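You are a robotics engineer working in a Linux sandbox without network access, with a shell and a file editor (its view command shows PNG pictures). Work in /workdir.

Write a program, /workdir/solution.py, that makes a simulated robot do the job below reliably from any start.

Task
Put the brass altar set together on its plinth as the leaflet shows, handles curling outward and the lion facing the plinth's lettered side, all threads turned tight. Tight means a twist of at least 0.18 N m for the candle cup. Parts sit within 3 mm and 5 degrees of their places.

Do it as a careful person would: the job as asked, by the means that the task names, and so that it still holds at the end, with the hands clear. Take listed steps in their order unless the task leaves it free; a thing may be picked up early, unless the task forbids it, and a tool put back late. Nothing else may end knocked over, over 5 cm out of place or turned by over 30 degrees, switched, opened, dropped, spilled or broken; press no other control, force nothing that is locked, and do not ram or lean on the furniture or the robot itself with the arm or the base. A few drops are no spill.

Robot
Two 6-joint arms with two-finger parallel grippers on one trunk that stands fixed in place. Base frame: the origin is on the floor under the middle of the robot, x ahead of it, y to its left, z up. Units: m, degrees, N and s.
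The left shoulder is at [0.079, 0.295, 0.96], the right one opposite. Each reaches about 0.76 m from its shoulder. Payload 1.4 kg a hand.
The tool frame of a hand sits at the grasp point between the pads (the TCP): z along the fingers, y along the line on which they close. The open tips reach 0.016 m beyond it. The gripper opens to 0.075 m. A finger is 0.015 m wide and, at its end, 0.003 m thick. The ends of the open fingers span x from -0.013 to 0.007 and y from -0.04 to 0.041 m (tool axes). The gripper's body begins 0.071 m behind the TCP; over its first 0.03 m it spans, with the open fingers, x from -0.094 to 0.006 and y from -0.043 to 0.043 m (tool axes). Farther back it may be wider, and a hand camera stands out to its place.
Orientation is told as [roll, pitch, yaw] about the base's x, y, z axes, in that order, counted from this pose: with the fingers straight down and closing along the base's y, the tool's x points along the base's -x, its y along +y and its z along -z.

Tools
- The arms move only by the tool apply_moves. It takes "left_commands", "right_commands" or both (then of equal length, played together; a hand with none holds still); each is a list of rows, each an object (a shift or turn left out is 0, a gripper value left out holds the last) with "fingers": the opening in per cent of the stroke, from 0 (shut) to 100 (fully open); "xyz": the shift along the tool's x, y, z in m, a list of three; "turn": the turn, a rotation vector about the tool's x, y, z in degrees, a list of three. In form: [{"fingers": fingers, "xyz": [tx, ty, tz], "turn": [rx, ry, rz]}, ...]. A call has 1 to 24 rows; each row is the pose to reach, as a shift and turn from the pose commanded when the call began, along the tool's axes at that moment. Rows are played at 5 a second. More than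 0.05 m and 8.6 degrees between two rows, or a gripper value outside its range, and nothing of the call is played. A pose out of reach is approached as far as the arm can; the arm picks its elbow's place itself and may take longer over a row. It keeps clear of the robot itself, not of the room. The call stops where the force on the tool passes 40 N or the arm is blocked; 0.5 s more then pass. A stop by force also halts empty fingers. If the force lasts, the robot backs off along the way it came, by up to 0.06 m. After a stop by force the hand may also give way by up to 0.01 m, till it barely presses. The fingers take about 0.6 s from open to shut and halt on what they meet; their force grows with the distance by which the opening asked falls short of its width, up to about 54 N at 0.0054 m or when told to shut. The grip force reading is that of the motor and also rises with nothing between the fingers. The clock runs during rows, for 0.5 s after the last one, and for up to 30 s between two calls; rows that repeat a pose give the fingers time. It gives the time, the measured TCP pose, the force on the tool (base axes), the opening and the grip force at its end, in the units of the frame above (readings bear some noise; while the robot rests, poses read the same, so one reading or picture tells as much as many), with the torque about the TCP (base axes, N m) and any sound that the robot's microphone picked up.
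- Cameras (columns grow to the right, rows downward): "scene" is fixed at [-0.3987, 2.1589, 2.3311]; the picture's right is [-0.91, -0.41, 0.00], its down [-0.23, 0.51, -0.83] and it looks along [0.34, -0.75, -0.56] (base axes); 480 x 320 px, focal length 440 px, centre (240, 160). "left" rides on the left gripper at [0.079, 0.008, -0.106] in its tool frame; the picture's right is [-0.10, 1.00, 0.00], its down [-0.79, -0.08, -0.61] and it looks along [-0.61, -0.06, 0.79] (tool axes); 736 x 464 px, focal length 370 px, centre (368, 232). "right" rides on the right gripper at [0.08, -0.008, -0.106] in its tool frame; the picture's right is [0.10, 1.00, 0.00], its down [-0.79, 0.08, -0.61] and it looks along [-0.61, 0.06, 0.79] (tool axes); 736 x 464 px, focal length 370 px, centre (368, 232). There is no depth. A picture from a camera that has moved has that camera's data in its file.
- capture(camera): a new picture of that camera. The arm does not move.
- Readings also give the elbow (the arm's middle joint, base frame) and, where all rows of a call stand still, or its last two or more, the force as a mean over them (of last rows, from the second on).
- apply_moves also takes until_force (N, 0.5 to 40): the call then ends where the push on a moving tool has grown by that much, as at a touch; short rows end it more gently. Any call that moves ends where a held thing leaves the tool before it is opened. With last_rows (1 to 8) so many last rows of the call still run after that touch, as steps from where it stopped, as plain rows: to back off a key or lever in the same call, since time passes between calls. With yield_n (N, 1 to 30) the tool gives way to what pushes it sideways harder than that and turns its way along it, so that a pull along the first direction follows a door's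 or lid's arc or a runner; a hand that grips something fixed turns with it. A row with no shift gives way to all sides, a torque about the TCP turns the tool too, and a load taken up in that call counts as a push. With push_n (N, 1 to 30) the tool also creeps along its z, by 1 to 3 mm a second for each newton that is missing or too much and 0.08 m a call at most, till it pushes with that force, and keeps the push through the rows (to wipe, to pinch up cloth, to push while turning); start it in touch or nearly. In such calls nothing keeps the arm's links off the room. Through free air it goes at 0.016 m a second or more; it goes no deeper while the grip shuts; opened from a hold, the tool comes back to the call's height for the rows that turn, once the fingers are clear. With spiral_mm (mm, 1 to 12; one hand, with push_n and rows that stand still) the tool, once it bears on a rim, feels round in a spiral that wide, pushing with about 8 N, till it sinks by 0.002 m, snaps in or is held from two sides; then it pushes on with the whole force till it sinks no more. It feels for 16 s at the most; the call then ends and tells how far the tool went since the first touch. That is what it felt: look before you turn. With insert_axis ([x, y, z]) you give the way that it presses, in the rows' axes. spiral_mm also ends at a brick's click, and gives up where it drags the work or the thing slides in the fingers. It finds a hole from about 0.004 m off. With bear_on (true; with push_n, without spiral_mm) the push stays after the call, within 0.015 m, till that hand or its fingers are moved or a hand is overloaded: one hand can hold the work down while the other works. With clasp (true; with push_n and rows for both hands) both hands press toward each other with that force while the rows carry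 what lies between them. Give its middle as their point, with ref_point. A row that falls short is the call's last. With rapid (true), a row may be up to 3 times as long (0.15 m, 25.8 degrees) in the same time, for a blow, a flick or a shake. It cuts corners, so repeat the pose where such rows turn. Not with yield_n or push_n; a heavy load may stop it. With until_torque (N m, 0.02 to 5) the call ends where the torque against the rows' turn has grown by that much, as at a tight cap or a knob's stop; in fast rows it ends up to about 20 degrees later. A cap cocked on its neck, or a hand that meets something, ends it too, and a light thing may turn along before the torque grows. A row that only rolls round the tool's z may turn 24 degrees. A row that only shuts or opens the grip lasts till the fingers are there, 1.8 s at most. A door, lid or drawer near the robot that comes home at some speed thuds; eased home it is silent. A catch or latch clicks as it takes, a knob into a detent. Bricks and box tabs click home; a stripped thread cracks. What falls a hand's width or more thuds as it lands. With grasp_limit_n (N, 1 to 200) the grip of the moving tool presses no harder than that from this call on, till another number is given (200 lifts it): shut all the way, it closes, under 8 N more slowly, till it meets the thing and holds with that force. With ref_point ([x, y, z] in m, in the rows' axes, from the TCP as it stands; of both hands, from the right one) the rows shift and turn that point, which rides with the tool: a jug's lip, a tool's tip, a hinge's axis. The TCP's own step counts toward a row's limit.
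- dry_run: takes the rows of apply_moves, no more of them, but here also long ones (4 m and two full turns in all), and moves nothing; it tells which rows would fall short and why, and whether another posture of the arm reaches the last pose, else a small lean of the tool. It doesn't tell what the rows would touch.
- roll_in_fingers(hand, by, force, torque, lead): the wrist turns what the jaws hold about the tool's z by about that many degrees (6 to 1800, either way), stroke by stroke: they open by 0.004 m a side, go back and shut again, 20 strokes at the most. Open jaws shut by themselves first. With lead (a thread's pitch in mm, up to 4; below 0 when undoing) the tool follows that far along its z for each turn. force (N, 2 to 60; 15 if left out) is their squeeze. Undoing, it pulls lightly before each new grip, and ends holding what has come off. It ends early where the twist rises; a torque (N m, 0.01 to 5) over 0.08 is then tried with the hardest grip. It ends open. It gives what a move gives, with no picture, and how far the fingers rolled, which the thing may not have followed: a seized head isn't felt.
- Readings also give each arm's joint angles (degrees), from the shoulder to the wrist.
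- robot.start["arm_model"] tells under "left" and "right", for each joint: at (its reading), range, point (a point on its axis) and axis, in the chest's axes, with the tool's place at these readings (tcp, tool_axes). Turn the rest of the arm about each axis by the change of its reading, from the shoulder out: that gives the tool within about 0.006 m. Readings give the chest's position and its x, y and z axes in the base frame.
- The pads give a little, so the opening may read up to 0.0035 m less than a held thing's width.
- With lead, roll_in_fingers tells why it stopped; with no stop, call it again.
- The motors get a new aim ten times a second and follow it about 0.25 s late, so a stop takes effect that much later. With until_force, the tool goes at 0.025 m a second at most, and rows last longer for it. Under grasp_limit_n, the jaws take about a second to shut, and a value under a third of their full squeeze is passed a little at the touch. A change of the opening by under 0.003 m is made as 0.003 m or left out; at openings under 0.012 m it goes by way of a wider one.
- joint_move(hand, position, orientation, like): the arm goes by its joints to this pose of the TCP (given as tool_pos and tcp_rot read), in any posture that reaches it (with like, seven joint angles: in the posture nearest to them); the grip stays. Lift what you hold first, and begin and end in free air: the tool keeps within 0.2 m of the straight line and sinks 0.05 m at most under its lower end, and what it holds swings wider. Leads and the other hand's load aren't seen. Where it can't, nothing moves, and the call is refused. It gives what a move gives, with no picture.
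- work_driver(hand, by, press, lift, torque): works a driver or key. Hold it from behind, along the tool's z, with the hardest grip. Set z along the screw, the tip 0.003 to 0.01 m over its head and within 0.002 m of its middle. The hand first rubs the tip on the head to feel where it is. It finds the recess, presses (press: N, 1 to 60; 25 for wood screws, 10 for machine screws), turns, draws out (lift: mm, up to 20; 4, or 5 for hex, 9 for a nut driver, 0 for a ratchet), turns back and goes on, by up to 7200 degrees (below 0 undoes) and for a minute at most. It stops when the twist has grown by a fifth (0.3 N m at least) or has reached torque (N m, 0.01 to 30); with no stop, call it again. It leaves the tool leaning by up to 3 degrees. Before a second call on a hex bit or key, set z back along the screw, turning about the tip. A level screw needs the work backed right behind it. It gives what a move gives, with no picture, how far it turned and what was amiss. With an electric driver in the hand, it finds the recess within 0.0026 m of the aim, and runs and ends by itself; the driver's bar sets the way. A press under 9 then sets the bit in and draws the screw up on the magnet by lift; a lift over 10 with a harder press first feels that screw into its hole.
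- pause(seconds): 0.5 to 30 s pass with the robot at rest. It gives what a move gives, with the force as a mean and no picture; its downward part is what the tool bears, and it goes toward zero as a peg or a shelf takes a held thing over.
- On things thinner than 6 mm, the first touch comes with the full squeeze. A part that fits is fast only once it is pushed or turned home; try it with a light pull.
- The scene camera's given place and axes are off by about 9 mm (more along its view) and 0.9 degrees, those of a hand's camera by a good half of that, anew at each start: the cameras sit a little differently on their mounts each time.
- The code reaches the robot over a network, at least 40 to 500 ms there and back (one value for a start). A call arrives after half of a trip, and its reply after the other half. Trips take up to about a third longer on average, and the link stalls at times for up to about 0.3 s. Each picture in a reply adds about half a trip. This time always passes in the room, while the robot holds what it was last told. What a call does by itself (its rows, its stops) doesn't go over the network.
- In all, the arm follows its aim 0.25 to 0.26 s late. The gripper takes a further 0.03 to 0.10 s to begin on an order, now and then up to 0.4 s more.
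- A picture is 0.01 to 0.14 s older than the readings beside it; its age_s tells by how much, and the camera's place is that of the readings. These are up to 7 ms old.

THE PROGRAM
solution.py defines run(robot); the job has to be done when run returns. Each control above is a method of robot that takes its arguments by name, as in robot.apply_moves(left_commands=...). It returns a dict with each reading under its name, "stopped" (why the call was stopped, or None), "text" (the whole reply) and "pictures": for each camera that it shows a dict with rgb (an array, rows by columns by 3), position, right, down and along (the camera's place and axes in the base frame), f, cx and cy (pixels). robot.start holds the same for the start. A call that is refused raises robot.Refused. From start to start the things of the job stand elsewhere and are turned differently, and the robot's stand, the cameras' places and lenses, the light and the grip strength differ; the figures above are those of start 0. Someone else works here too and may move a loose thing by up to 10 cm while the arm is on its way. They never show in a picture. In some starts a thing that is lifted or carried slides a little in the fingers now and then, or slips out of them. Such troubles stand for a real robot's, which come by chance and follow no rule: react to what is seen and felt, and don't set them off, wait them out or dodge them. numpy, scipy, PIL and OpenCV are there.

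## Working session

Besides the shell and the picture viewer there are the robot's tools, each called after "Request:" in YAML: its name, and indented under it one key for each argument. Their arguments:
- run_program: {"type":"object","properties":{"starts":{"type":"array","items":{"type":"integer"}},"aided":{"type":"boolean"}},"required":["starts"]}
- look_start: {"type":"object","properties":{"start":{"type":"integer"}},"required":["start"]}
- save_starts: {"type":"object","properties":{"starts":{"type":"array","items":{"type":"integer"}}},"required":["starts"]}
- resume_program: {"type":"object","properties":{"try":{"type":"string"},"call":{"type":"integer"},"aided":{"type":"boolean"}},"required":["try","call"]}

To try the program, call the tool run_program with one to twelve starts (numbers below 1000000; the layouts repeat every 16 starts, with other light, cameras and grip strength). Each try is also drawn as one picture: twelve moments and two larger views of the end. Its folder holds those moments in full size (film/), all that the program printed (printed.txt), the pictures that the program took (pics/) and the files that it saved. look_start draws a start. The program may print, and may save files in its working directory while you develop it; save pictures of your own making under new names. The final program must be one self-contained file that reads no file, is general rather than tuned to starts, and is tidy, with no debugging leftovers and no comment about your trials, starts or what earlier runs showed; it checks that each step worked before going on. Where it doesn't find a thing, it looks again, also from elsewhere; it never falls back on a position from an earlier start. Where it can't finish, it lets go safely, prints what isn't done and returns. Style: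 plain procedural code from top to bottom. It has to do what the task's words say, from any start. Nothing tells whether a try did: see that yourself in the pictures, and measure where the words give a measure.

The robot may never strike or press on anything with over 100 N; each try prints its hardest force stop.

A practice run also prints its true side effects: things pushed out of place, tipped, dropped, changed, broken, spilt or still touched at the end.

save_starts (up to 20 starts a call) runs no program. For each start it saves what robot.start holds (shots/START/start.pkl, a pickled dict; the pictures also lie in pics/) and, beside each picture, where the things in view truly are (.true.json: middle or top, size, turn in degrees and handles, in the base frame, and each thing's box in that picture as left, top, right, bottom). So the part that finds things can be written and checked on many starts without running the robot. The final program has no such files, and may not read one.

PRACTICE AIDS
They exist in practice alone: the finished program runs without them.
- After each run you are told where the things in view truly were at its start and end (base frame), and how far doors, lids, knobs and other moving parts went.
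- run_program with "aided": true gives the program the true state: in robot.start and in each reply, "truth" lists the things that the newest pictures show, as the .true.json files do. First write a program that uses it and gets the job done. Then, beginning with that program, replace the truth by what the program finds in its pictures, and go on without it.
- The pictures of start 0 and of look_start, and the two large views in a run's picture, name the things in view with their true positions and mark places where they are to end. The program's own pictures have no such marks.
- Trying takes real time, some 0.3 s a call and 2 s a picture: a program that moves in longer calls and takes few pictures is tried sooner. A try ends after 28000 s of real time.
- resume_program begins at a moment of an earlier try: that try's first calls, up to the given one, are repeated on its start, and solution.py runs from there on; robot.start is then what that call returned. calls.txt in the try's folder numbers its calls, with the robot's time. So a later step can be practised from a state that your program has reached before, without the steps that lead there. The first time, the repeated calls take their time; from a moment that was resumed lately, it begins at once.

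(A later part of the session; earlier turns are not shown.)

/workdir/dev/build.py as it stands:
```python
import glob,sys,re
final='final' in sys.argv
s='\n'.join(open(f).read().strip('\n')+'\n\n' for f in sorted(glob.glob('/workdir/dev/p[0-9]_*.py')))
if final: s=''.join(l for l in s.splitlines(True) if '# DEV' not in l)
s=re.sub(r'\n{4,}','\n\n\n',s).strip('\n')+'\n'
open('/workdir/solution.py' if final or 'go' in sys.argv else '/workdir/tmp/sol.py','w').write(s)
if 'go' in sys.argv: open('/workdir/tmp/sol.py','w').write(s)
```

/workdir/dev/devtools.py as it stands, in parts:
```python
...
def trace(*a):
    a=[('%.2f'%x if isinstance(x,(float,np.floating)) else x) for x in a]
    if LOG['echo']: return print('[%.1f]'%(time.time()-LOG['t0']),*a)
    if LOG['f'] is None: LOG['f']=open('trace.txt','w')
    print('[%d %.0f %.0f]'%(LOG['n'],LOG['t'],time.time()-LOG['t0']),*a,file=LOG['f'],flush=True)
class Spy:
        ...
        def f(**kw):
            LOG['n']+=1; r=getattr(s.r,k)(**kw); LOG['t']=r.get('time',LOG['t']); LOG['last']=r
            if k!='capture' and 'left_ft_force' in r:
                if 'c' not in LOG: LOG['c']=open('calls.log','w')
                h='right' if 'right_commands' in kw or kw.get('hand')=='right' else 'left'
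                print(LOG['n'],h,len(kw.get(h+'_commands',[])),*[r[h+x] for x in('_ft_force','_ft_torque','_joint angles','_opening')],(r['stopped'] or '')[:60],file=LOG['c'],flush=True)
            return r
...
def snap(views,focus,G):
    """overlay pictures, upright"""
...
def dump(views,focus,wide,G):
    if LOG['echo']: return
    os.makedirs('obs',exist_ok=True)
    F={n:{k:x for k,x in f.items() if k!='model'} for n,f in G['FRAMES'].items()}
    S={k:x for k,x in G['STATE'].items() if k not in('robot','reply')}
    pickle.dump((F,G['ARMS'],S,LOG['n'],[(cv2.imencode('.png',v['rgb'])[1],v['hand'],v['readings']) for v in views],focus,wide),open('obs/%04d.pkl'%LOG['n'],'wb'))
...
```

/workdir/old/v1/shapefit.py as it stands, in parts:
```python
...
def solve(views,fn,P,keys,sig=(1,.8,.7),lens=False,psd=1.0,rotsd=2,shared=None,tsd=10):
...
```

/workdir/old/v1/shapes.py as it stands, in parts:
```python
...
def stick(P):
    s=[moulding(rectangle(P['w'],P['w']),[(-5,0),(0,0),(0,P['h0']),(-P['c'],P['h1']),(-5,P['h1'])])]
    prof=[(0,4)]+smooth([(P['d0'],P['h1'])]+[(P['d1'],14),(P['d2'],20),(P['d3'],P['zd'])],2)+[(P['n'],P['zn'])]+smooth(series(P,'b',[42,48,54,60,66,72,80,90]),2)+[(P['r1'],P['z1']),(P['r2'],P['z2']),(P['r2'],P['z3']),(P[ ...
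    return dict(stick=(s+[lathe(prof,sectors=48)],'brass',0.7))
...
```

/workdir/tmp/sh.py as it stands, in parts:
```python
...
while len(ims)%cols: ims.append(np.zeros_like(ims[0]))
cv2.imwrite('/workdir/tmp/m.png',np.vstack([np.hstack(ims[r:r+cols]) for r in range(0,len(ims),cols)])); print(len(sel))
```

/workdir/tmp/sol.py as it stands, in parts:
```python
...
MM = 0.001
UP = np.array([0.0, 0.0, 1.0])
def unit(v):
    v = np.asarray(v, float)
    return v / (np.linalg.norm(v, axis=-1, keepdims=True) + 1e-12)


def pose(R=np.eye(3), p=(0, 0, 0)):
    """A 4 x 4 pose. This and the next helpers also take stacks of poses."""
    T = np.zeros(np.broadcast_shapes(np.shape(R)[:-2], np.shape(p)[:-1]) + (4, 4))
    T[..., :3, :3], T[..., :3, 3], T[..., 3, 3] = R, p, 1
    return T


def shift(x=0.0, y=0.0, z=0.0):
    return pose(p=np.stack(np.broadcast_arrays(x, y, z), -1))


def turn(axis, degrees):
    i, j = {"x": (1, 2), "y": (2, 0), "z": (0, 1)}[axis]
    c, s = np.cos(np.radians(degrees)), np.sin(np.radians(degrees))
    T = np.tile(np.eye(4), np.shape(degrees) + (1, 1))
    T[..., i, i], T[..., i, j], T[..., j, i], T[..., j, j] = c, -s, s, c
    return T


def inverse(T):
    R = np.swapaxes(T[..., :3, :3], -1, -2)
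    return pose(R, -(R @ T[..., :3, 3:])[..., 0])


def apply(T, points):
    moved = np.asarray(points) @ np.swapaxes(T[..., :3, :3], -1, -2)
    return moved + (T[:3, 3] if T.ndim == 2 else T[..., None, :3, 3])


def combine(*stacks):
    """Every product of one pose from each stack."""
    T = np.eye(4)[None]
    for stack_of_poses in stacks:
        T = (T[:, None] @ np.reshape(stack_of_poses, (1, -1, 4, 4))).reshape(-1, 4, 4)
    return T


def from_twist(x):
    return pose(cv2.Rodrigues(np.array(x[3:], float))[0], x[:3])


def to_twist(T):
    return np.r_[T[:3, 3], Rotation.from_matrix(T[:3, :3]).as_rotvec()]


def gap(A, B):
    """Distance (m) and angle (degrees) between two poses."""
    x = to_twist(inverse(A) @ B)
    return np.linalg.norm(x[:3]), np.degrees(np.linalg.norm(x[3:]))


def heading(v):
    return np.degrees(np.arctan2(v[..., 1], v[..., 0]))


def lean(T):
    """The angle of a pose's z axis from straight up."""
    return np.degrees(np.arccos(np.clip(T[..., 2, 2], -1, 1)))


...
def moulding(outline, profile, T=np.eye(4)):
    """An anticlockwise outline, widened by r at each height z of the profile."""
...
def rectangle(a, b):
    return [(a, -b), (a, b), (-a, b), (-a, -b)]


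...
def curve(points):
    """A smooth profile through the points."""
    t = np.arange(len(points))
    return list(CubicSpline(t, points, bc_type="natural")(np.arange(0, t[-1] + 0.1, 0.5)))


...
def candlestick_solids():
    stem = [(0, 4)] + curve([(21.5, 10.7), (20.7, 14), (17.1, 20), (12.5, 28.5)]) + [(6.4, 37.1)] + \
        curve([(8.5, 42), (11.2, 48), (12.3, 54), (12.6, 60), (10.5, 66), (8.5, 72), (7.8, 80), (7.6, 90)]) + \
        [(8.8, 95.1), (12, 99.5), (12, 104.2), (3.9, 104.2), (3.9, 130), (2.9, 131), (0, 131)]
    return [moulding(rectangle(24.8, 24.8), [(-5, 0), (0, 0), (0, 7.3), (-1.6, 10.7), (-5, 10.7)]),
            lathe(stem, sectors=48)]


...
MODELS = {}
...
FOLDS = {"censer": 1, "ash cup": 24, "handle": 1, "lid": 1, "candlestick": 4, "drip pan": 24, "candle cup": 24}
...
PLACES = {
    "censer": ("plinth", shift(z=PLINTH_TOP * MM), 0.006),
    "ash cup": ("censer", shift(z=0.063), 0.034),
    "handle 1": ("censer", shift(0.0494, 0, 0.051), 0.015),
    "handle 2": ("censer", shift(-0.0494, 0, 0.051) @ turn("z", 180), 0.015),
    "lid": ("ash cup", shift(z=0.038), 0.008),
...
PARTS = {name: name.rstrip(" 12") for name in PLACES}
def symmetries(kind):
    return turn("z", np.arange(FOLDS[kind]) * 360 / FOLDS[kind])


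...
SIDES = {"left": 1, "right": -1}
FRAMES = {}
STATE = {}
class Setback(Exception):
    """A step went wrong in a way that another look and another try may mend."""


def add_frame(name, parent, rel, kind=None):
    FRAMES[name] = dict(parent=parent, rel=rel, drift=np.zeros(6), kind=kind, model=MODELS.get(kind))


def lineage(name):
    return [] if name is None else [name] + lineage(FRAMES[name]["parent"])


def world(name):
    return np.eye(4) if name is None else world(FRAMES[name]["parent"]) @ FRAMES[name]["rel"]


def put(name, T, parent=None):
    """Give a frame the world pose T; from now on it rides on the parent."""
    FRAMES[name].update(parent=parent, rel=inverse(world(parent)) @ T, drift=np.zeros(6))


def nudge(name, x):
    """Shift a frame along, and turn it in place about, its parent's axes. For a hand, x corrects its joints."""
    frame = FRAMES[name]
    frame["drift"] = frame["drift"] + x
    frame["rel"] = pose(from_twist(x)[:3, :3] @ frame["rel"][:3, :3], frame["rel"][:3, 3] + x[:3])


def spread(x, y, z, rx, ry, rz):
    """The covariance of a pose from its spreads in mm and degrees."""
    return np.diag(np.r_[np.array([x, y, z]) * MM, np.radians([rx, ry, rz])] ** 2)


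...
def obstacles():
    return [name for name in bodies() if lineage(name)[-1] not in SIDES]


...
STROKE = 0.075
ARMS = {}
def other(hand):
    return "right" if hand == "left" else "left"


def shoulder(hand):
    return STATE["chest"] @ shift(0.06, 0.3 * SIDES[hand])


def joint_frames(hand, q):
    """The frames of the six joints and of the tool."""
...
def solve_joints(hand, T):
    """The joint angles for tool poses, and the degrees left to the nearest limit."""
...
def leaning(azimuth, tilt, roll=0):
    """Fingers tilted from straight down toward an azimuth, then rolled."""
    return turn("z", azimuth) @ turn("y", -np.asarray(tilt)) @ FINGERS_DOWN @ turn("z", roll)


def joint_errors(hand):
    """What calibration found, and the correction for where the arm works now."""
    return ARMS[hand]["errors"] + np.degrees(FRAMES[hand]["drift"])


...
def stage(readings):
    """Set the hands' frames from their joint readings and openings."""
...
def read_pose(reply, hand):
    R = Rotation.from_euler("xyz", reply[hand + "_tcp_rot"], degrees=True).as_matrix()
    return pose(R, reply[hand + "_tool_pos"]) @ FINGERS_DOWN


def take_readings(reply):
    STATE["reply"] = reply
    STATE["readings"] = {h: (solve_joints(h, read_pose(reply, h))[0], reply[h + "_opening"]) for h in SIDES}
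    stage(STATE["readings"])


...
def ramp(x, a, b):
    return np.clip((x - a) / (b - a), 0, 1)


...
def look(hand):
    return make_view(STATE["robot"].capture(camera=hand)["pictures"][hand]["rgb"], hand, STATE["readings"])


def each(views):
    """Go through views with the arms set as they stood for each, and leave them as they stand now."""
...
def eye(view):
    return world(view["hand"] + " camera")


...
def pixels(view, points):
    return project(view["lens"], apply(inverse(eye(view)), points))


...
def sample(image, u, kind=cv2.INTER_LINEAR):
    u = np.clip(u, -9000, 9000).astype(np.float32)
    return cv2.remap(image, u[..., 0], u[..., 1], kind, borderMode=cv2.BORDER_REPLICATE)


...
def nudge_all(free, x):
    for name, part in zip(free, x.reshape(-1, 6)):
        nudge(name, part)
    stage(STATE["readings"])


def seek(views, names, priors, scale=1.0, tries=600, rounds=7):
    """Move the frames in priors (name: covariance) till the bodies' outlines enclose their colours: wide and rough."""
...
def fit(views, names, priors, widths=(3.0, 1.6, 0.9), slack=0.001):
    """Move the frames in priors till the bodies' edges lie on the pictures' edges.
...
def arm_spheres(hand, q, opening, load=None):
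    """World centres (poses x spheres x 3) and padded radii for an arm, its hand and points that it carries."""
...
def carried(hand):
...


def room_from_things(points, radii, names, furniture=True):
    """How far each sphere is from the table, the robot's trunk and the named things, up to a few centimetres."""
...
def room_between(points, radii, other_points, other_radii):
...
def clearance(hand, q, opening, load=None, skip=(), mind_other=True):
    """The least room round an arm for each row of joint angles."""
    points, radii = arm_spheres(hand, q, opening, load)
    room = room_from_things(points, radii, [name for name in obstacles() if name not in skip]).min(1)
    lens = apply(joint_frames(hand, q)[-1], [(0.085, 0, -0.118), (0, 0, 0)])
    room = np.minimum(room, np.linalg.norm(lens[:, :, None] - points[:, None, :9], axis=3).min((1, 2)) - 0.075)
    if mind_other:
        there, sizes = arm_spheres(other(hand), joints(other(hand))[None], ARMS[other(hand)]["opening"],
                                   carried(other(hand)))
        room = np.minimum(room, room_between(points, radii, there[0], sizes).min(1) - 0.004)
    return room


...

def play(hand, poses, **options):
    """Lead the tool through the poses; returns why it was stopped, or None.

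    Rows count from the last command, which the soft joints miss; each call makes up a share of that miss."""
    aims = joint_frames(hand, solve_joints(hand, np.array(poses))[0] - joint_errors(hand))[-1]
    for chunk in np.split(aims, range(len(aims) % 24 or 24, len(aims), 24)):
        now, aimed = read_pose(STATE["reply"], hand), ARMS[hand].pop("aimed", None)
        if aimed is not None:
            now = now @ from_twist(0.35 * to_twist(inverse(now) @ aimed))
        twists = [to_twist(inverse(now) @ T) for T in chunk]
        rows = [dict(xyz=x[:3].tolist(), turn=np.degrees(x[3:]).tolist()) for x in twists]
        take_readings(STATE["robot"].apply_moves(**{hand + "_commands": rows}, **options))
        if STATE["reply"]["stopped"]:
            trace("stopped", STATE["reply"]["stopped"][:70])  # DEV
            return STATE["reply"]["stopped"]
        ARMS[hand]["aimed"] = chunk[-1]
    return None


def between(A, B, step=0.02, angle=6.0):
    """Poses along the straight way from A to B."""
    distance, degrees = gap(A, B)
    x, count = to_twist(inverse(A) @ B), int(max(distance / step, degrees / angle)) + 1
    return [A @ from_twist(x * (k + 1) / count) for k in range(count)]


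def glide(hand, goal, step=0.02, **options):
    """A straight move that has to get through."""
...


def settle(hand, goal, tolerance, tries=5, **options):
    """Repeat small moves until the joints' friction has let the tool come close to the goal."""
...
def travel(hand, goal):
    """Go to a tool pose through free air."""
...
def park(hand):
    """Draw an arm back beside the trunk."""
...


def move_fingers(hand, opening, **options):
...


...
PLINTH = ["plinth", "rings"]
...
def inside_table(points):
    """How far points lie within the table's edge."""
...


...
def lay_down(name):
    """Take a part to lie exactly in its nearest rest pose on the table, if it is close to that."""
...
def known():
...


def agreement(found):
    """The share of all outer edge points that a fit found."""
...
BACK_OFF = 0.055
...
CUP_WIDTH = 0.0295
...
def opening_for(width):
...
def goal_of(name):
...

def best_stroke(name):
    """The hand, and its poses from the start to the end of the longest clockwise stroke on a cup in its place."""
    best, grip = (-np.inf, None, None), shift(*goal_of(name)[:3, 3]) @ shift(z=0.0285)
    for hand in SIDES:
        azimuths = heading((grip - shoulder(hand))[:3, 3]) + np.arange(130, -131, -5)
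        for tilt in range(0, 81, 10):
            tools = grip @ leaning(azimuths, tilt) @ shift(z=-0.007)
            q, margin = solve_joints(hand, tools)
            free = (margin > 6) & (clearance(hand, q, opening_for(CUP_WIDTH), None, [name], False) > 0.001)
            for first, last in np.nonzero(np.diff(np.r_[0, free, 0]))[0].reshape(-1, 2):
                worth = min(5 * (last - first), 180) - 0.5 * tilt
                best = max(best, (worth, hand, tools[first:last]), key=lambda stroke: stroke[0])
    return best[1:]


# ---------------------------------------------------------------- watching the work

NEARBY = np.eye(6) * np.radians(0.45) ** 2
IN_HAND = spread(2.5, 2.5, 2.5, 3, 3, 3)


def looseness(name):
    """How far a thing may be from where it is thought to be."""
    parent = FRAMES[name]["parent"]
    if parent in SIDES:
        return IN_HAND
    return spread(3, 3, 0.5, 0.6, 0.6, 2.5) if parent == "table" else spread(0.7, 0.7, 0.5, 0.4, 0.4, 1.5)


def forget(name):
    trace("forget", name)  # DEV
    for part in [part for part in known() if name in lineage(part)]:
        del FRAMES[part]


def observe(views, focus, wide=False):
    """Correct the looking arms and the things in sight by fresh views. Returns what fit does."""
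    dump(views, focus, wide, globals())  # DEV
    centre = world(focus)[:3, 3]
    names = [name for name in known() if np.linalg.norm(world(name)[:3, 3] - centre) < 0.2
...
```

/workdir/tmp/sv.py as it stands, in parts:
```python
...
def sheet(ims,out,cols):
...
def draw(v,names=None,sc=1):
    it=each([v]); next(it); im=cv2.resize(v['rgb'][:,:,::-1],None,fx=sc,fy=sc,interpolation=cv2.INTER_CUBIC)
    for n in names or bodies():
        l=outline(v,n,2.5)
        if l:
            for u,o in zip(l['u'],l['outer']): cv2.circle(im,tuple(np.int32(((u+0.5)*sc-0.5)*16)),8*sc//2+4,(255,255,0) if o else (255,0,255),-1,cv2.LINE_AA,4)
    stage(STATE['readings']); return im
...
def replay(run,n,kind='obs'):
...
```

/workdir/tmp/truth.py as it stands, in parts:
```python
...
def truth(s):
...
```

```bash
cd /workdir; rm tmp/exp_on
python3 - <<'E'
p='/workdir/dev/p5_motion.py'; s=open(p).read()
old=s[s.index('def play('):s.index('def between(')]
new='''def play(hand, poses, **options):
    """Lead the tool through the poses; returns why it was stopped, or None.

    Rows count from the last command, which the soft joints miss; each call makes up a share of that miss."""
    aims = list(joint_frames(hand, solve_joints(hand, np.array(poses))[0] - joint_errors(hand))[-1])
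    while aims:
        now = read_pose(STATE["reply"], hand)
        now = now @ from_twist(0.35 * to_twist(inverse(now) @ ARMS[hand].pop("aimed", now)))
        aims = [T for A, B in zip([now] + aims, aims) for T in between(A, B, 0.048, 8.4)]
        count = len(aims) % 24 or 24
        twists = [to_twist(inverse(now) @ T) for T in aims[:count]]
        rows = [dict(xyz=x[:3].tolist(), turn=np.degrees(x[3:]).tolist()) for x in twists]
        take_readings(STATE["robot"].apply_moves(**{hand + "_commands": rows}, **options))
        if STATE["reply"]["stopped"]:
            trace("stopped", STATE["reply"]["stopped"][:70])  # DEV
            return STATE["reply"]["stopped"]
        ARMS[hand]["aimed"], aims = aims[count - 1], aims[count:]
    return None


'''
s=s.replace(old,new)
s=s.replace('''    if mind_other:
        there,''','''    if load is not None:
        room = np.minimum(room, inside_table(points[:, -len(load):].mean(1)))
    if mind_other:
        there,''')
open(p,'w').write(s)

p='/workdir/dev/p7_plan.py'; s=open(p).read()
s=s[:s.index('def best_stroke(')]+'''def best_stroke(name):
    """A hand and its poses, from a cup's foot, along the longest clockwise stroke that it can make on that cup."""
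    best, foot = (-np.inf, None, None), shift(*goal_of(name)[:3, 3])
    for hand in SIDES:
        azimuths = heading((foot - shoulder(hand))[:3, 3]) + np.arange(128, -129, -4)
        for tilt in range(0, 81, 10):
            tools = shift(z=0.0275) @ leaning(azimuths, tilt) @ shift(z=-0.007)
            q, margin = solve_joints(hand, foot @ tools)
            free = (margin > 7) & (clearance(hand, q, opening_for(CUP_WIDTH), None, [name], False) > 0.002)
            for first, last in np.nonzero(np.diff(np.r_[0, free, 0]))[0].reshape(-1, 2):
                worth = min(4 * (last - first), 190) - 0.5 * tilt
                best = max(best, (worth, hand, tools[first:last]), key=lambda stroke: stroke[0])
    return best[1:]


def watching_pose(hand, target, tools):
    """Where a hand's camera sees a target point well, across the other hand's view and clear of its tool poses."""
    worker, lens = other(hand), FRAMES[hand + " camera"]["rel"][:3, 3]
    there, sizes = arm_spheres(worker, solve_joints(worker, tools)[0], STROKE, carried(worker))
    there, sizes = there.reshape(-1, 3), np.tile(sizes, len(tools))
    turns = leaning(*np.meshgrid(np.arange(0, 360, 15), np.arange(0, 91, 15), np.arange(-90, 91, 30)))
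    poses = combine(shift(*target), turns, pose(p=-lens - np.outer([0.21, 0.25, 0.3, 0.36], [-0.36, 0, 0.93])))
    q, margin = solve_joints(hand, poses)
    poses, q = poses[margin > 10], q[margin > 10]
    rays = apply(poses, lens[None])[:, 0] - target
    costs = 1.2 * (unit(rays) @ unit(apply(tools[0], FRAMES[worker + " camera"]["rel"][:3, 3]) - target)) ** 2
    costs += 4 * np.linalg.norm(rays, axis=1) + 1.5 * np.maximum(0.45 - unit(rays)[:, 2], 0)
    sight = target + unit(rays)[:, None] * np.arange(0.04, 0.2, 0.01)[:, None]
    room = np.minimum(room_from_things(sight, 0.0, [name for name in obstacles() if name not in PLINTH], False),
                      room_between(sight, 0.0, there[:len(there) // len(tools)], sizes))
    costs += 1.2 * ramp(room.min(1), 0.02, -0.005)
    for k in np.argsort(costs)[:400]:
        points, radii = arm_spheres(hand, q[k][None], ARMS[hand]["opening"])
        if room_between(points, radii, there, sizes).min() > 0.02 \\
                and clearance(hand, q[k][None], ARMS[hand]["opening"], mind_other=False)[0] > 0.02:
            trace("  watch", costs[k], np.linalg.norm(rays[k]), unit(rays[k]), room[k].min())  # DEV
            return poses[k]
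    return None
'''
open(p,'w').write(s)
E
cat > dev/p8_skills.py <<'E'
# ---------------------------------------------------------------- watching the work

NEARBY = np.eye(6) * np.radians(0.45) ** 2
IN_HAND = spread(2.5, 1.5, 2.5, 2.5, 4, 2.5)
LYING = spread(3, 3, 0.5, 0.6, 0.6, 2.5)
SEATED = spread(0.7, 0.7, 0.5, 0.5, 0.5, 1.5)
ANYHOW = spread(2.5, 2.5, 2.5, 2.5, 2.5, 4)


def looseness(name):
    """How far a thing may be from where it is thought to be."""
    parent = FRAMES[name]["parent"]
    return IN_HAND if parent in SIDES else LYING if parent == "table" else SEATED


def snapshot():
    return {name: dict(frame) for name, frame in FRAMES.items()}


def roll_back(frames):
    FRAMES.update({name: dict(frame) for name, frame in frames.items()})
    stage(STATE["readings"])


def search(views, ground, focus, cov, scale):
    """Bring the looking arms, then the part in focus, then the arm that holds it near to what the views show."""
    holder = FRAMES[focus]["parent"]
    for view in views:
        seek([view], ground, {view["hand"]: NEARBY}, scale, 300, 5)
    seek([view for view in views if view["hand"] == holder] or views, [focus], {focus: cov}, 2 * scale, 400, 6)
    if holder in SIDES and len(views) > 1:
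        seek(views, ground + [focus], {holder: NEARBY}, scale, 300, 5)


def observe(hands, focus, wide=False, cov=None):
    """Correct the looking arms and the things in sight by fresh pictures. Returns what fit does.

    A wide look starts from several guesses and keeps the one that agrees best."""
    views, cov = [look(hand) for hand in hands], looseness(focus) if cov is None else cov
    dump(views, focus, (wide, cov), globals())  # DEV
    near = [name for name in known() if np.linalg.norm((world(name) - world(focus))[:3, 3]) < 0.22]
    ground = [name for name in near if lineage(name)[-1] == "table" and name != focus]
    free = {**{hand: NEARBY for hand in hands}, **{name: looseness(name) for name in ground}, focus: cov}
    before, results = snapshot(), []
    for scale in (0, 0.6, 1.0, 2.0) if wide else (0,):
        roll_back(before)
        if scale >= 1:
            nudge_all(hands, -np.array([FRAMES[hand]["drift"] for hand in hands]))
        if scale:
            search(views, ground + PLINTH, focus, cov, scale)
        found = fit(views, ground + [focus] + PLINTH, free, (4.0, 2.5, 1.6, 1.0))
        strain = sum(FRAMES[name]["drift"] @ np.linalg.solve(free[name], FRAMES[name]["drift"]) for name in free)
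        results.append((agreement(found) + 0.5 * found[focus][0] + 0.3 * found[focus][2] - 0.001 * strain, found, snapshot()))
        if len(results) > 1 and not any(share < 0.65 and count > 30 for share, count, _ in found.values()):
            break
    _, found, frames = max(results, key=lambda result: result[0])
    roll_back(frames)
    trace("  see", np.array([r[0] for r in results]), " ".join("%s %.2f/%d" % (n, f[0], f[1]) for n, f in found.items() if f[1]), *[np.degrees(FRAMES[h]["drift"]) for h in hands], FRAMES[focus]["drift"] * [1e3, 1e3, 1e3, 57, 57, 57])  # DEV
    snap(views, focus, globals())  # DEV
    return found


def amiss(result, least=40):
    """Whether a fit had enough of a thing in view to tell that it is not there."""
    return result[0] < 0.45 and result[1] > least


def watch(hand, target, tools):
    """Bring the other hand's camera to see where a hand works. Returns the hands that can look."""
    T = watching_pose(other(hand), target, np.array(tools))
    if T is None:
        park(other(hand))
        return [hand]
    travel(other(hand), T)
    return [hand, other(hand)]


# ---------------------------------------------------------------- taking and releasing


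def holds(hand):
    return -0.006 < ARMS[hand]["opening"] - ARMS[hand]["width"] < 0.003 and ARMS[hand]["opening"] > 0.002


def approach(hand, name, aim, width):
    """Bring open fingers round a part; aim gives the tool's pose for the part as it is seen."""
    move_fingers(hand, opening_for(width))
    travel(hand, aim() @ shift(z=-BACK_OFF))
    for back in (BACK_OFF, 0.024):
        settle(hand, aim() @ shift(z=-back), 0.004)
        before = aim()
        if amiss(observe([hand], name, wide=back == BACK_OFF)[name], 10):
            raise Lost("the %s is not where it was" % name)
        if gap(before, aim())[0] > 0.008:
            raise Setback("the %s is not quite where it was" % name)
    for back in (0.018, 0.006):
        settle(hand, aim() @ shift(z=-back), 0.0015, 2)
    settle(hand, aim(), 0.0012, 3)
    trace("grasp error", to_twist(inverse(aim()) @ world(hand)) * [1e3, 1e3, 1e3, 57, 57, 57])  # DEV


def grip_on(hand, name, width):
    ARMS[hand]["width"] = width
    move_fingers(hand, 0)
    trace("closed", 1e3 * ARMS[hand]["opening"], 1e3 * width, STATE["reply"][hand + "_grasp_force"])  # DEV
    if not holds(hand):
        let_go(hand)
        raise Setback("the fingers did not close on the %s" % name)


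def take(name, grip):
    """Grip a part, from where it lies or from the other hand."""
    hand, grasp, giver = grip["hand"], grip["grasp"], FRAMES[name]["parent"]
    if giver not in SIDES:
        park(other(hand))
    STATE["failures"].append((name, hand, grip["listed"]))
    approach(hand, name, lambda: world(name) @ grasp, grip["width"])
    grip_on(hand, name, grip["width"])
    STATE["failures"].pop()
    T = world(name)
    put(name, shift(*(inverse(world(hand)) @ T @ grasp)[1, 3] * -world(hand)[:3, 1]) @ T, hand)
    if giver in SIDES:
        let_go(giver)
    else:
        glide(hand, shift(z=0.025) @ world(hand), 0.008)
    check_held([hand], name)


def check_held(hands, name):
    """See how a part sits in the fingers of the first hand."""
    before = FRAMES[name]["rel"]
    if not holds(hands[0]):
        raise Lost("the %s has left the fingers" % name)
    if amiss(observe(hands, name, wide=True)[name], 10):
        raise Lost("the %s has shifted in the fingers" % name)
    put(name, world(name), hands[0])
    distance, degrees = gap(before, FRAMES[name]["rel"])
    if distance > 0.012 or degrees > 9:
        raise Setback("the %s has slid in the fingers" % name)


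def let_go(hand):
    """Open the fingers and draw them back."""
    move_fingers(hand, opening_for(ARMS[hand]["width"]))
    start = world(hand)
    glide(hand, start @ shift(z=-0.016), 0.006)
    glide(hand, start @ shift(z=-BACK_OFF))


def release(hands, name):
    """Let a part go and see where it has come to rest."""
    put(name, world(name), "table")
    let_go(hands[0])
    if amiss(observe(hands, name, True, ANYHOW)[name], 10):
        raise Lost("the %s has not stayed where it was put" % name)
    put(name, world(name), "table")


# ---------------------------------------------------------------- setting down and seating

THREAD_LENGTH = 0.005


def tool_for(name, T):
    return T @ inverse(FRAMES[name]["rel"])


def lower(hand, name, T, beyond, force):
    """Lower a held part to a pose's height and somewhat beyond, till it meets something."""
    left = world(name)[2, 3] - T[2, 3]
    for _ in range(4):
        stopped = play(hand, between(world(hand), shift(z=-left - beyond) @ world(hand), 0.003), until_force=force)
        trace("lowered", (world(name) - T)[:3, 3] * 1e3, STATE["reply"][hand + "_ft_force"])  # DEV
        before, left = left, world(name)[2, 3] - T[2, 3]
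        if not stopped or left < 0.0005 or before - left < 0.001:
            break


def set_down(hand, name, T):
    """Put a held part on the table."""
    travel(hand, tool_for(name, shift(z=0.02) @ T))
    check_held([hand], name)
    settle(hand, tool_for(name, shift(z=0.007) @ T), 0.003)
    lower(hand, name, T, 0.008, 5)
    release([hand], name)
    lay_down(name)


def misfit(name, T):
    """How far a part's middle is from where it would be at a pose, and by how much it is turned."""
    kind = PARTS[name]
    centre, like = MODELS[kind]["centre"], T @ symmetries(kind)
    degrees = lean(inverse(T) @ world(name)) if FOLDS[kind] > 4 else min(gap(world(name), P)[1] for P in like)
    return np.linalg.norm(apply(world(name), centre) - apply(T, centre)), degrees


def hover(hand, name, T):
    """Bring a held part exactly over a pose, coming from above."""
    for height in (0.003, 0.0025, 0.002, 0.0018, 0.0016, 0.0014, 0.0012):
        glide(hand, tool_for(name, shift(z=height) @ T))
        error = (world(name) - T)[:3, 3]
        trace("  hover", error * 1e3, gap(world(name), T)[1])  # DEV
        if np.hypot(*error[:2]) < 0.0007 and error[2] < 0.004:
            break


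def seat(hand, name, T):
    """Lower a held part into its place, feeling for it anew if it stays on the rim, and let it go there."""
    parent, _, depth = PLACES[name]
    rel, random = inverse(world(parent)) @ T, np.random.default_rng(len(STATE["failures"]))
    rest = THREAD_LENGTH * (PARTS[name] == "candle cup")

    def aim(height):
        return shift(z=height) @ world(parent) @ rel
    above = tool_for(name, aim(depth + 0.02))
    hands = watch(hand, aim(depth)[:3, 3], [tool_for(name, aim(depth)), above, tool_for(name, T) @ shift(z=-BACK_OFF)])
    travel(hand, above)
    check_held(hands, name)
    for attempt in range(7):
        settle(hand, tool_for(name, aim(depth + 0.006)), 0.002, 3)
        if not holds(hand) or amiss(observe(hands, name)[name]):
            raise Lost("the %s has shifted in the fingers" % name)
        hover(hand, name, shift(*random.normal(0, 0.0003 * attempt, 2)) @ aim(depth))
        lower(hand, name, aim(rest), 0.005, 6)
        observe(hands, name)
        trace("seated?", (world(name) - aim(rest))[:3, 3] * 1e3, gap(world(name), aim(0))[1])  # DEV
        if (world(name) - aim(rest))[2, 3] < 0.0025:
            break
        glide(hand, shift(z=(aim(depth + 0.009) - world(name))[2, 3]) @ world(hand), 0.005)
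        check_held(hands, name)
    else:
        raise Setback("the %s does not go into its place" % name)
    release(hands, name)
    distance, degrees = misfit(name, aim(rest))
    trace("PLACED", name, distance * 1e3, degrees)  # DEV
    if distance > 0.003 or degrees > 3.5:
        raise Setback("the %s does not sit well" % name)
    put(name, shift(z=rest) @ goal_of(name), parent)


# ---------------------------------------------------------------- screwing

TIGHT = 0.36


def twist(hand):
    return STATE["reply"][hand + "_ft_torque"][2]


def tighten(hand, name, idle):
    """Turn a gripped cup on in small steps; tells whether the twist has grown enough over its idle reading."""
    start, axis = world(hand), shift(*goal_of(name)[:3, 3])
    for degrees in range(2, 21, 2):
        T = axis @ turn("z", -degrees) @ inverse(axis) @ start
        if solve_joints(hand, T)[1] < 1:
            break
        glide(hand, T)
        trace("  twist", degrees, twist(hand), idle)  # DEV
        if twist(hand) - idle > TIGHT:
            return True
    return False


def screw_tight(name):
    """Turn a cup that rests on its stud down, stroke by stroke, till it is tight."""
    hand, stroke = best_stroke(name)
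    if hand is None:
        raise Setback("no hand can turn the %s" % name)

    def arc(height=0.0):
        return shift(*goal_of(name)[:3, 3]) @ shift(z=height) @ stroke
    trace("SCREW", hand, 4 * len(stroke), 180 - lean(stroke[0]))  # DEV
    park(other(hand))
    approach(hand, name, lambda: arc()[0], CUP_WIDTH)
    idle, tight = [0.04], False
    for count in range(2400 // (4 * len(stroke)) + 3):
        settle(hand, arc()[0], 0.0015, 3)
        grip_on(hand, name, CUP_WIDTH)
        if play(hand, arc(-0.001)[2::2], until_torque=0.12):
            tight = tighten(hand, name, np.median(idle))
        else:
            idle.append(twist(hand))
        trace("  stroke", count, idle[-1], STATE["reply"][hand + "_ft_force"])  # DEV
        move_fingers(hand, opening_for(CUP_WIDTH))
        if tight:
            break
        if count == 0:
            observe([hand], name)
        reached = np.argmax(np.sum(stroke[:, :3, :3] * world(hand)[:3, :3], (1, 2)))
        if play(hand, arc()[reached % 2:reached + 1:2][::-1]):
            raise Setback("the hand was stopped on its way round the %s" % name)
    let_go(hand)
    put(name, goal_of(name), PLACES[name][0])
    observe([hand], name, cov=spread(0.5, 0.5, 3, 0.5, 0.5, 1))
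    trace("SCREWED", name, tight, misfit(name, goal_of(name))[0] * 1e3)  # DEV
    if not tight or misfit(name, goal_of(name))[0] > 0.003:
        raise Setback("the %s is not yet down and tight" % name)
    STATE["tight"].add(name)
E
python3 - <<'E'
p='/workdir/dev/p3_frames.py'; s=open(p).read()
s=s.replace('''may mend."""

''','''may mend."""


class Lost(Setback):
    """Something is not where it was thought to be."""

''',1)
open(p,'w').write(s)
E
cat > tmp/t6.py <<'E'
from sv import *
import sol
for n in map(int,sys.argv[2:]):
    V,focus,w=replay(sys.argv[1],n)
    sol.look=lambda h:[v for v in V if v['hand']==h][0]
    t=time.time()
    wide,cov=w if isinstance(w,tuple) else (w,None)
    trace(n,focus); observe([v['hand'] for v in V],focus,wide,cov)
    sheet([draw(v)[::-1,::-1] for v in V],'tmp/m.png',len(V))
E
python3 tmp/t6.py 011 291 303 305 368 406 235 | cut -c1-400
```

```text
[3.4] 291 candlestick 2
[4.9]   see [1.45 1.44 1.43 1.43] censer 0.23/32 ash cup 0.33/15 handle 1 0.86/19 lid 0.50/27 candlestick 1 0.95/165 candlestick 2 0.89/194 plinth 0.77/28 [-0.22  0.14  0.63  0.64  0.1  -0.54] [-0.02 -0.11 -0.18 -0.    0.07 -0.03]Traceback (most recent call last):
  File "/workdir/tmp/t6.py", line 9, in <module>
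    sheet([draw(v)[::-1,::-1] for v in V],'tmp/m.png',len(V))
           ~~~~^^^
  File "/workdir/tmp/sv.py", line 21, in draw
    l=outline(v,n,2.5)
  File "/workdir/tmp/sol.py", line 670, in outline
    if shape["paint"] in LOOKS[model["paint"]] and (seen & outer).any():
                         ~~~~~^^^^^^^^^^^^^^^^
KeyError: 'paper'
```

```bash
cd /workdir; sed -i "s/for n in names or bodies():/for n in names or [b for b in bodies() if b!='leaflet']:/" tmp/sv.py; python3 tmp/t6.py 011 291 303 368 406 235 305 | cut -c1-400
```

```text
[3.4] 291 candlestick 2
[5.3]   see [1.45 1.44 1.43 1.43] censer 0.23/32 ash cup 0.33/15 handle 1 0.86/19 lid 0.50/27 candlestick 1 0.95/165 candlestick 2 0.89/194 plinth 0.77/28 [-0.22  0.14  0.63  0.64  0.1  -0.54] [-0.02 -0.11 -0.18 -0.    0.07 -0.03]
[5.5] 303 candlestick 2
[5.9]   see [1.11 1.46] candlestick 1 0.94/200 candlestick 2 0.84/224 plinth 0.76/35 [-0.49  0.06  1.31  1.22 -1.23 -0.68] [-3.08  2.88 -0.18 -0.86  2.97  1.53]
[6.0] 368 drip pan 2
[7.1]   see [1.06 1.06 1.05 1.07] handle 2 0.07/67 candlestick 2 0.47/132 drip pan 2 0.78/151 [-0.57  0.05  0.    0.01  0.15  0.  ] [-0.08  0.08  0.32 -0.07  0.06  0.09]
[7.2] 406 candle cup 1
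[8.6]   see [1.41 1.39] censer 0.66/152 handle 1 0.00/3 lid 0.91/30 drip pan 1 0.96/70 candle cup 1 0.80/38 plinth 0.94/195 rings 0.62/26 [-0.14  0.2  -0.14 -0.19  0.18  0.03] [-0.28 -0.13 -1.12  0.07 -1.35  0.12]
[8.8] 235 lid
[9.8]   see [1.4  1.39] censer 0.67/6 ash cup 0.91/30 handle 1 0.97/143 handle 2 0.71/121 candlestick 2 0.90/58 lid 0.77/174 [ 0.13  0.13  0.2   0.22 -0.3   0.15] [ 0.49 -0.23  0.09  0.6   0.9   0.34]
[10.0] 305 candlestick 2
[12.8]   see [0.97 1.4  1.4  1.4 ] censer 0.36/80 ash cup 0.71/11 handle 1 0.81/29 handle 2 0.96/108 lid 0.78/126 candlestick 2 0.85/221 [-0.06  0.98 -0.1  -0.19  0.41 -0.11] [ 0.23 -0.09 -0.43  0.01  1.34  0.08]
```

View /workdir/tmp/m.png

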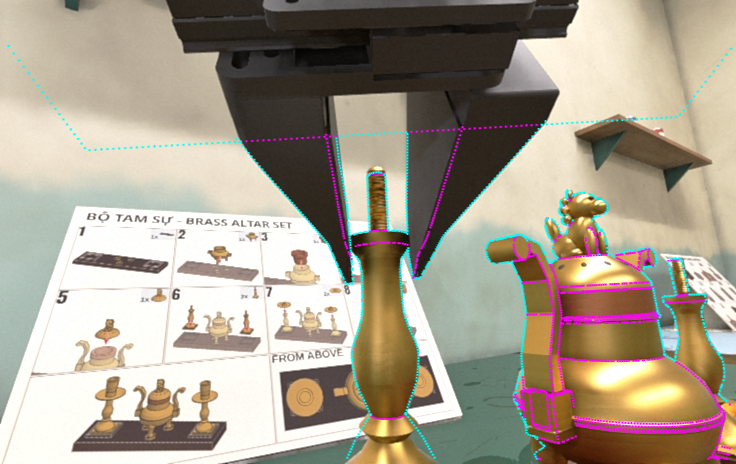

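```bash
cd /workdir; cat > tmp/t7.py <<'E'
from sv import *
import sol
V,focus,w=replay('011',305)
b=snapshot(); rng=np.random.default_rng(1)
for sc,tries,rounds in ((1.2,400,6),(2,400,6),(4,400,6),(2,1500,10),(4,1500,10)):
    roll_back(b); t=time.time()
    for k in range(2):
        seek(V,[focus],{focus:IN_HAND},sc/(1+k),tries,rounds); d=FRAMES[focus]['drift']*[1e3,1e3,1e3,57,57,57]; print('   ',d)
    f=fit(V,[focus],{focus:IN_HAND},(4,2.5,1.6,1.0))
    print(sc,tries,np.array(f[focus]),FRAMES[focus]['drift']*[1e3,1e3,1e3,57,57,57],time.time()-t)
res=[]
for k in range(25):
    roll_back(b); nudge(focus,rng.multivariate_normal(np.zeros(6),IN_HAND*3)*[1,0.2,1,0.2,1,0.2])
    f=fit(V,[focus],{focus:IN_HAND},(8,4,2.5,1.6,1.0)); res.append((f[focus][0],f[focus][2],FRAMES[focus]['drift']*[1e3,1e3,1e3,57,57,57],snapshot()))
res.sort(key=lambda r:-r[0]-r[1])
for r in res[:8]: print(np.array(r[:2]),r[2])
roll_back(res[0][3]); sheet([draw(v)[::-1,::-1] for v in V],'tmp/m.png',len(V))
E
python3 tmp/t7.py
```

```text
    [ 0.96 -0.23 -1.54 -0.68  6.64  0.1 ]
    [ 0.07 -0.06  0.31 -0.65  3.61  0.22]
1.2 400 [  0.84 222.     0.79] [ 0.19 -0.11 -0.37  0.02  1.17  0.07] 0.12650680541992188
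    [ 0.67 -0.35 -0.99 -0.43  6.25  0.17]
    [ 0.19 -0.16 -0.27 -0.05  4.45  0.41]
2 400 [  0.84 221.     0.79] [ 0.17 -0.1  -0.33  0.04  1.04  0.06] 0.16886472702026367
    [ 0.25 -0.12 -0.    0.48  5.21  0.82]
    [ 0.09 -0.42 -0.63  1.48  5.75  0.98]
4 400 [  0.84 220.     0.79] [ 0.18 -0.09 -0.34  0.03  1.13  0.05] 0.1277477741241455
    [ 0.97 -0.16 -1.5  -0.55  6.44  0.2 ]
    [ 0.4  -0.15 -0.86  0.3   5.35  0.54]
2 1500 [  0.83 219.     0.78] [ 0.25 -0.07 -0.47  0.02  1.4   0.07] 0.2138516902923584
    [ 0.92 -0.16 -1.4  -0.59  6.36  0.17]
    [ 0.09 -0.1   0.24  0.4   3.96  0.59]
4 1500 [  0.84 221.     0.79] [ 0.23 -0.08 -0.44  0.03  1.29  0.06] 0.19968056678771973
[0.85 0.8 ] [ 0.15 -0.1  -0.31  0.02  1.11  0.06]
[0.85 0.8 ] [ 0.19 -0.08 -0.36  0.02  1.21  0.08]
[0.85 0.8 ] [ 0.19 -0.09 -0.36  0.01  1.2   0.09]
[0.85 0.8 ] [ 0.17 -0.08 -0.32  0.02  1.12  0.08]
[0.85 0.8 ] [ 0.15 -0.08 -0.29  0.01  1.09  0.08]
[0.85 0.8 ] [ 0.19 -0.08 -0.36  0.01  1.18  0.09]
[0.85 0.8 ] [ 0.21 -0.11 -0.38  0.03  1.2   0.07]
[0.85 0.79] [ 0.21 -0.09 -0.38  0.02  1.22  0.09]
```

View /workdir/tmp/m.png

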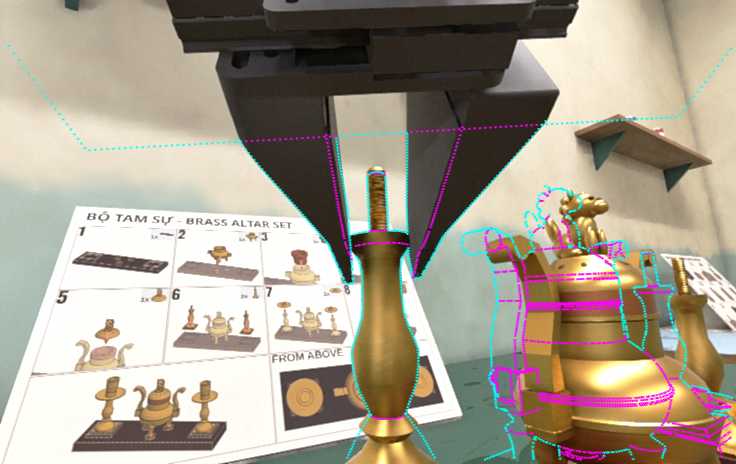

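```bash
cd /workdir; cat > tmp/t7.py <<'E'
from sv import *
import sol
ims=[]
for n in (293,291,272,340):
    V,focus,w=replay('011',n)
    name='candlestick 2' if n in(291,293) else 'candlestick 1'
    fit(V,[name],{name:ANYHOW},(4,2.5,1.6,1.0))
    v=V[0]; it=each([v]); next(it)
    u=pixels(v,apply(world(name),MODELS['candlestick']['hull'])); c=u.mean(0); 
    im=draw(v,[name],3); lo=np.int32(np.clip(u.min(0)-8,0,None)*3); hi=np.int32((u.max(0)+8)*3)
    im=im[lo[1]:hi[1],lo[0]:hi[0]][::-1,::-1]; f=900/im.shape[0]; ims.append(cv2.resize(im,None,fx=f,fy=f)[:899])
cv2.imwrite('tmp/m.png',np.hstack(ims))
E
python3 tmp/t7.py; python3 -c "
import sys; sys.path.insert(0,'tmp')
from truth import truth
for t in truth(2): print(t['name'],t['size'])"
```

```text
brass candlestick [0.05, 0.05, 0.131]
brass candlestick [0.05, 0.05, 0.131]
brass censer [0.114, 0.087, 0.097]
candle cup [0.03, 0.03, 0.037]
candle cup [0.03, 0.03, 0.037]
copper ash cup [0.058, 0.058, 0.046]
curled handle [0.03, 0.015, 0.083]
curled handle [0.03, 0.015, 0.083]
drip pan [0.072, 0.072, 0.016]
drip pan [0.072, 0.072, 0.016]
lion lid [0.058, 0.058, 0.063]
wooden plinth [0.35, 0.11, 0.034]
```

View /workdir/tmp/m.png

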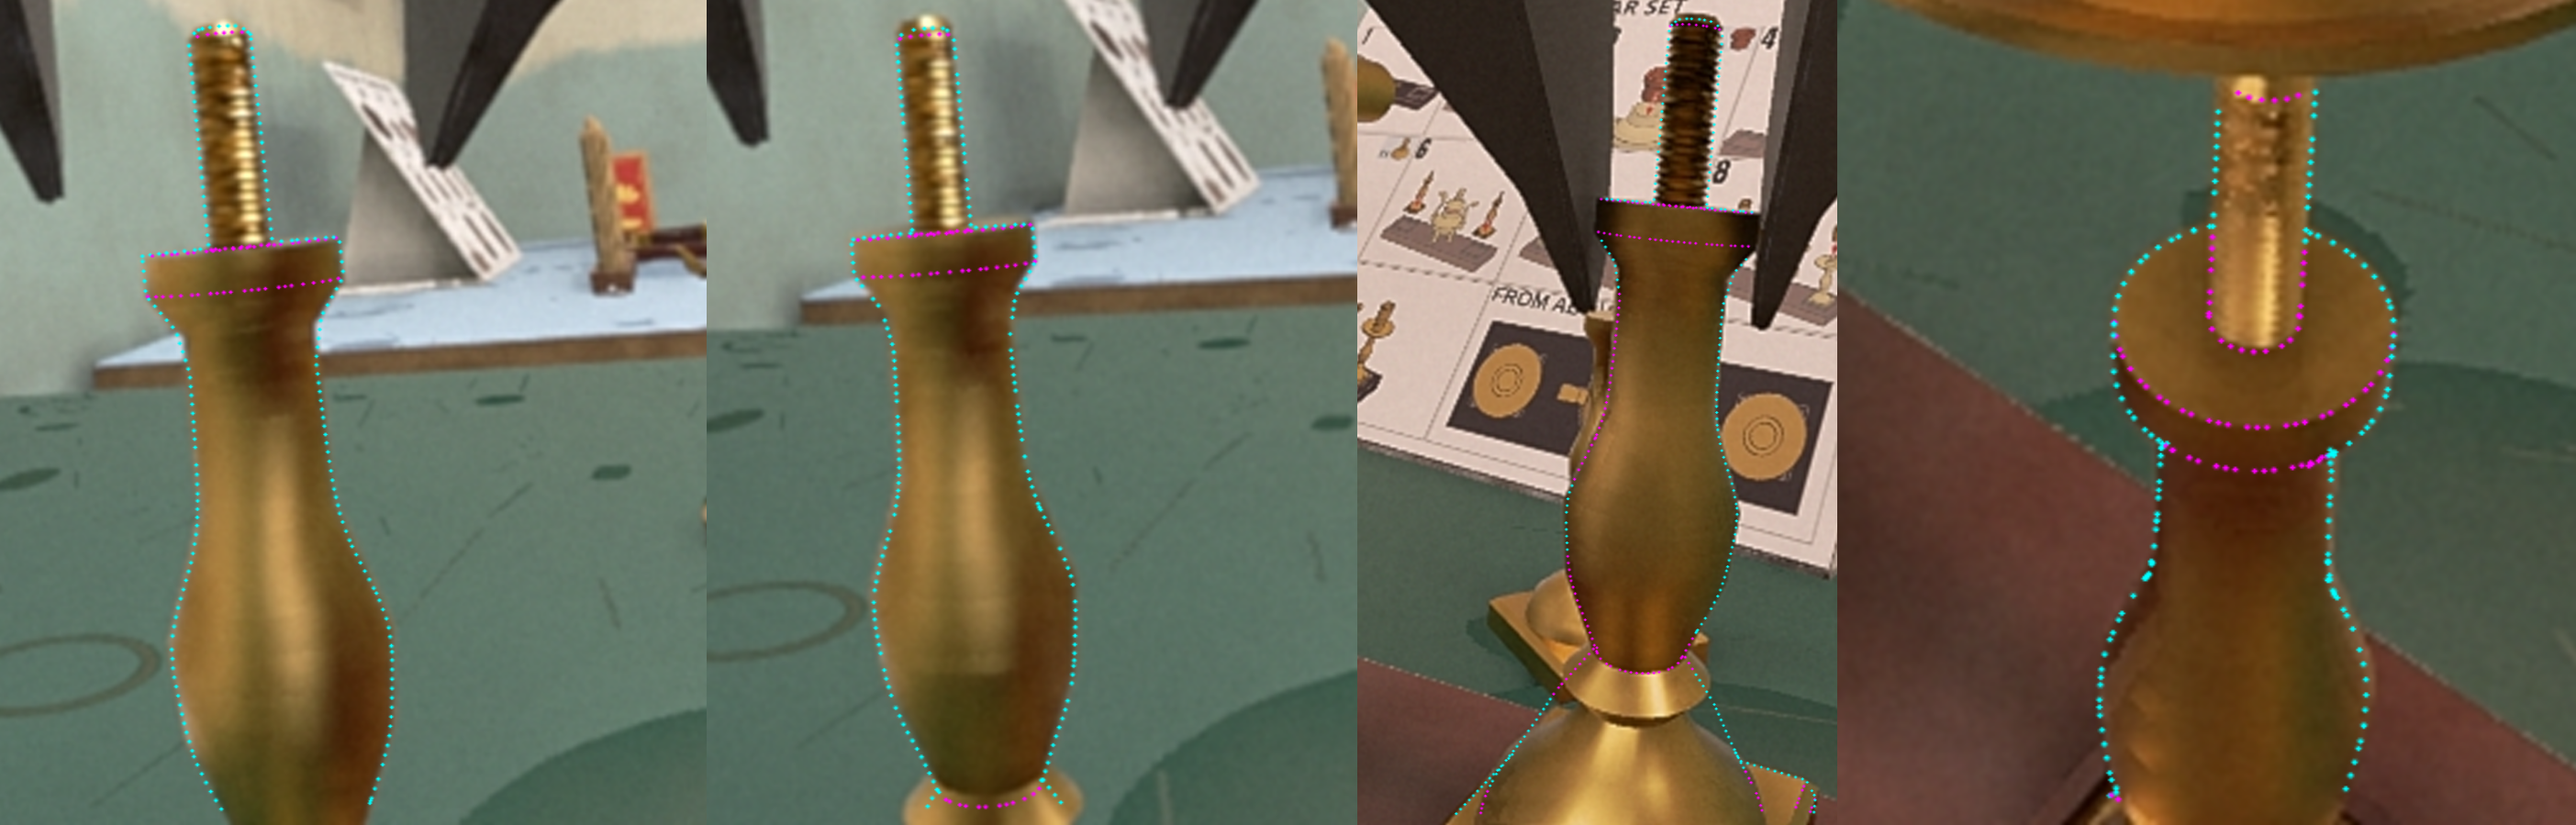

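```bash
cd /workdir; python3 - <<'E'
p='/workdir/dev/p2_shapes.py'; s=open(p).read()
old=s[s.index('    stem = [(0, 4)]'):s.index('    return [moulding(rectangle(24.8')]
new='''    stem = [(0, 4)] + curve([(21.5, 10.7), (20.4, 15), (17.1, 20), (12.3, 24.6), (6.4, 28)]) + \\
        [(6.4, 29), (10.4, 32), (10.4, 32.8), (6.4, 37.1)] + \\
        curve([(8.5, 42), (11.2, 48), (12.5, 54), (12.8, 60), (10.5, 66), (8.5, 72), (7.8, 80), (7.6, 90)]) + \\
        [(8.8, 95.1), (12, 99.5), (12, 104.2), (3.9, 104.2), (3.9, 130), (2.2, 132), (0, 132)]
'''
open(p,'w').write(s.replace(old,new))
E
cat > tmp/t7.py <<'E'
from sv import *
import sol
ims=[]
for n,name in ((305,2),(253,1),(272,1),(285,1),(291,1),(322,2)):
    V,focus,w=replay('011',n)
    name='candlestick %d'%name
    seek(V,[name],{name:ANYHOW},1.5)
    print(fit(V,[name],{name:ANYHOW},(4,2.5,1.6,1.0)))
    v=V[0]; it=each([v]); next(it)
    T=world(name); e=apply(inverse(T),eye(v)[:3,3]); side=unit([-e[1],e[0],0]); print(e*1e3)
    r,z=np.meshgrid(np.arange(-28,28,1/7),np.arange(136,-4,-1/7))
    u=pixels(v,apply(T,(r[...,None]*side+z[...,None]*UP)*MM))
    im=sample(draw(v,[name],4),(u+0.5)*4-0.5)
    for zz in range(0,136,10): cv2.putText(im,str(zz),(0,int((136-zz)*7)+4),0,0.4,(255,255,255))
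    ims.append(im)
cv2.imwrite('tmp/m.png',np.hstack(ims))
E
python3 tmp/t7.py
```

```text
{'candlestick 2': (np.float64(0.8577235772357723), np.int64(243), np.float64(0.792))}
[ 83.93 122.34  76.45]
{'candlestick 1': (np.float64(0.8325123152709359), np.int64(200), np.float64(0.7068965517241379))}
[-53.43 170.84 147.66]
{'candlestick 1': (np.float64(0.8597285067873304), np.int64(218), np.float64(0.7723404255319148))}
[-46.89 130.84 104.98]
{'candlestick 1': (np.float64(0.7393939393939394), np.int64(162), np.float64(0.6958904109589041))}
[-55.41 172.22 139.11]
{'candlestick 1': (np.float64(0.8402061855670103), np.int64(191), np.float64(0.7552870090634441))}
[-242.43   72.25   84.77]
{'candlestick 2': (np.float64(0.9435897435897436), np.int64(192), np.float64(0.8577586206896551))}
[107.61 157.88 101.97]
```

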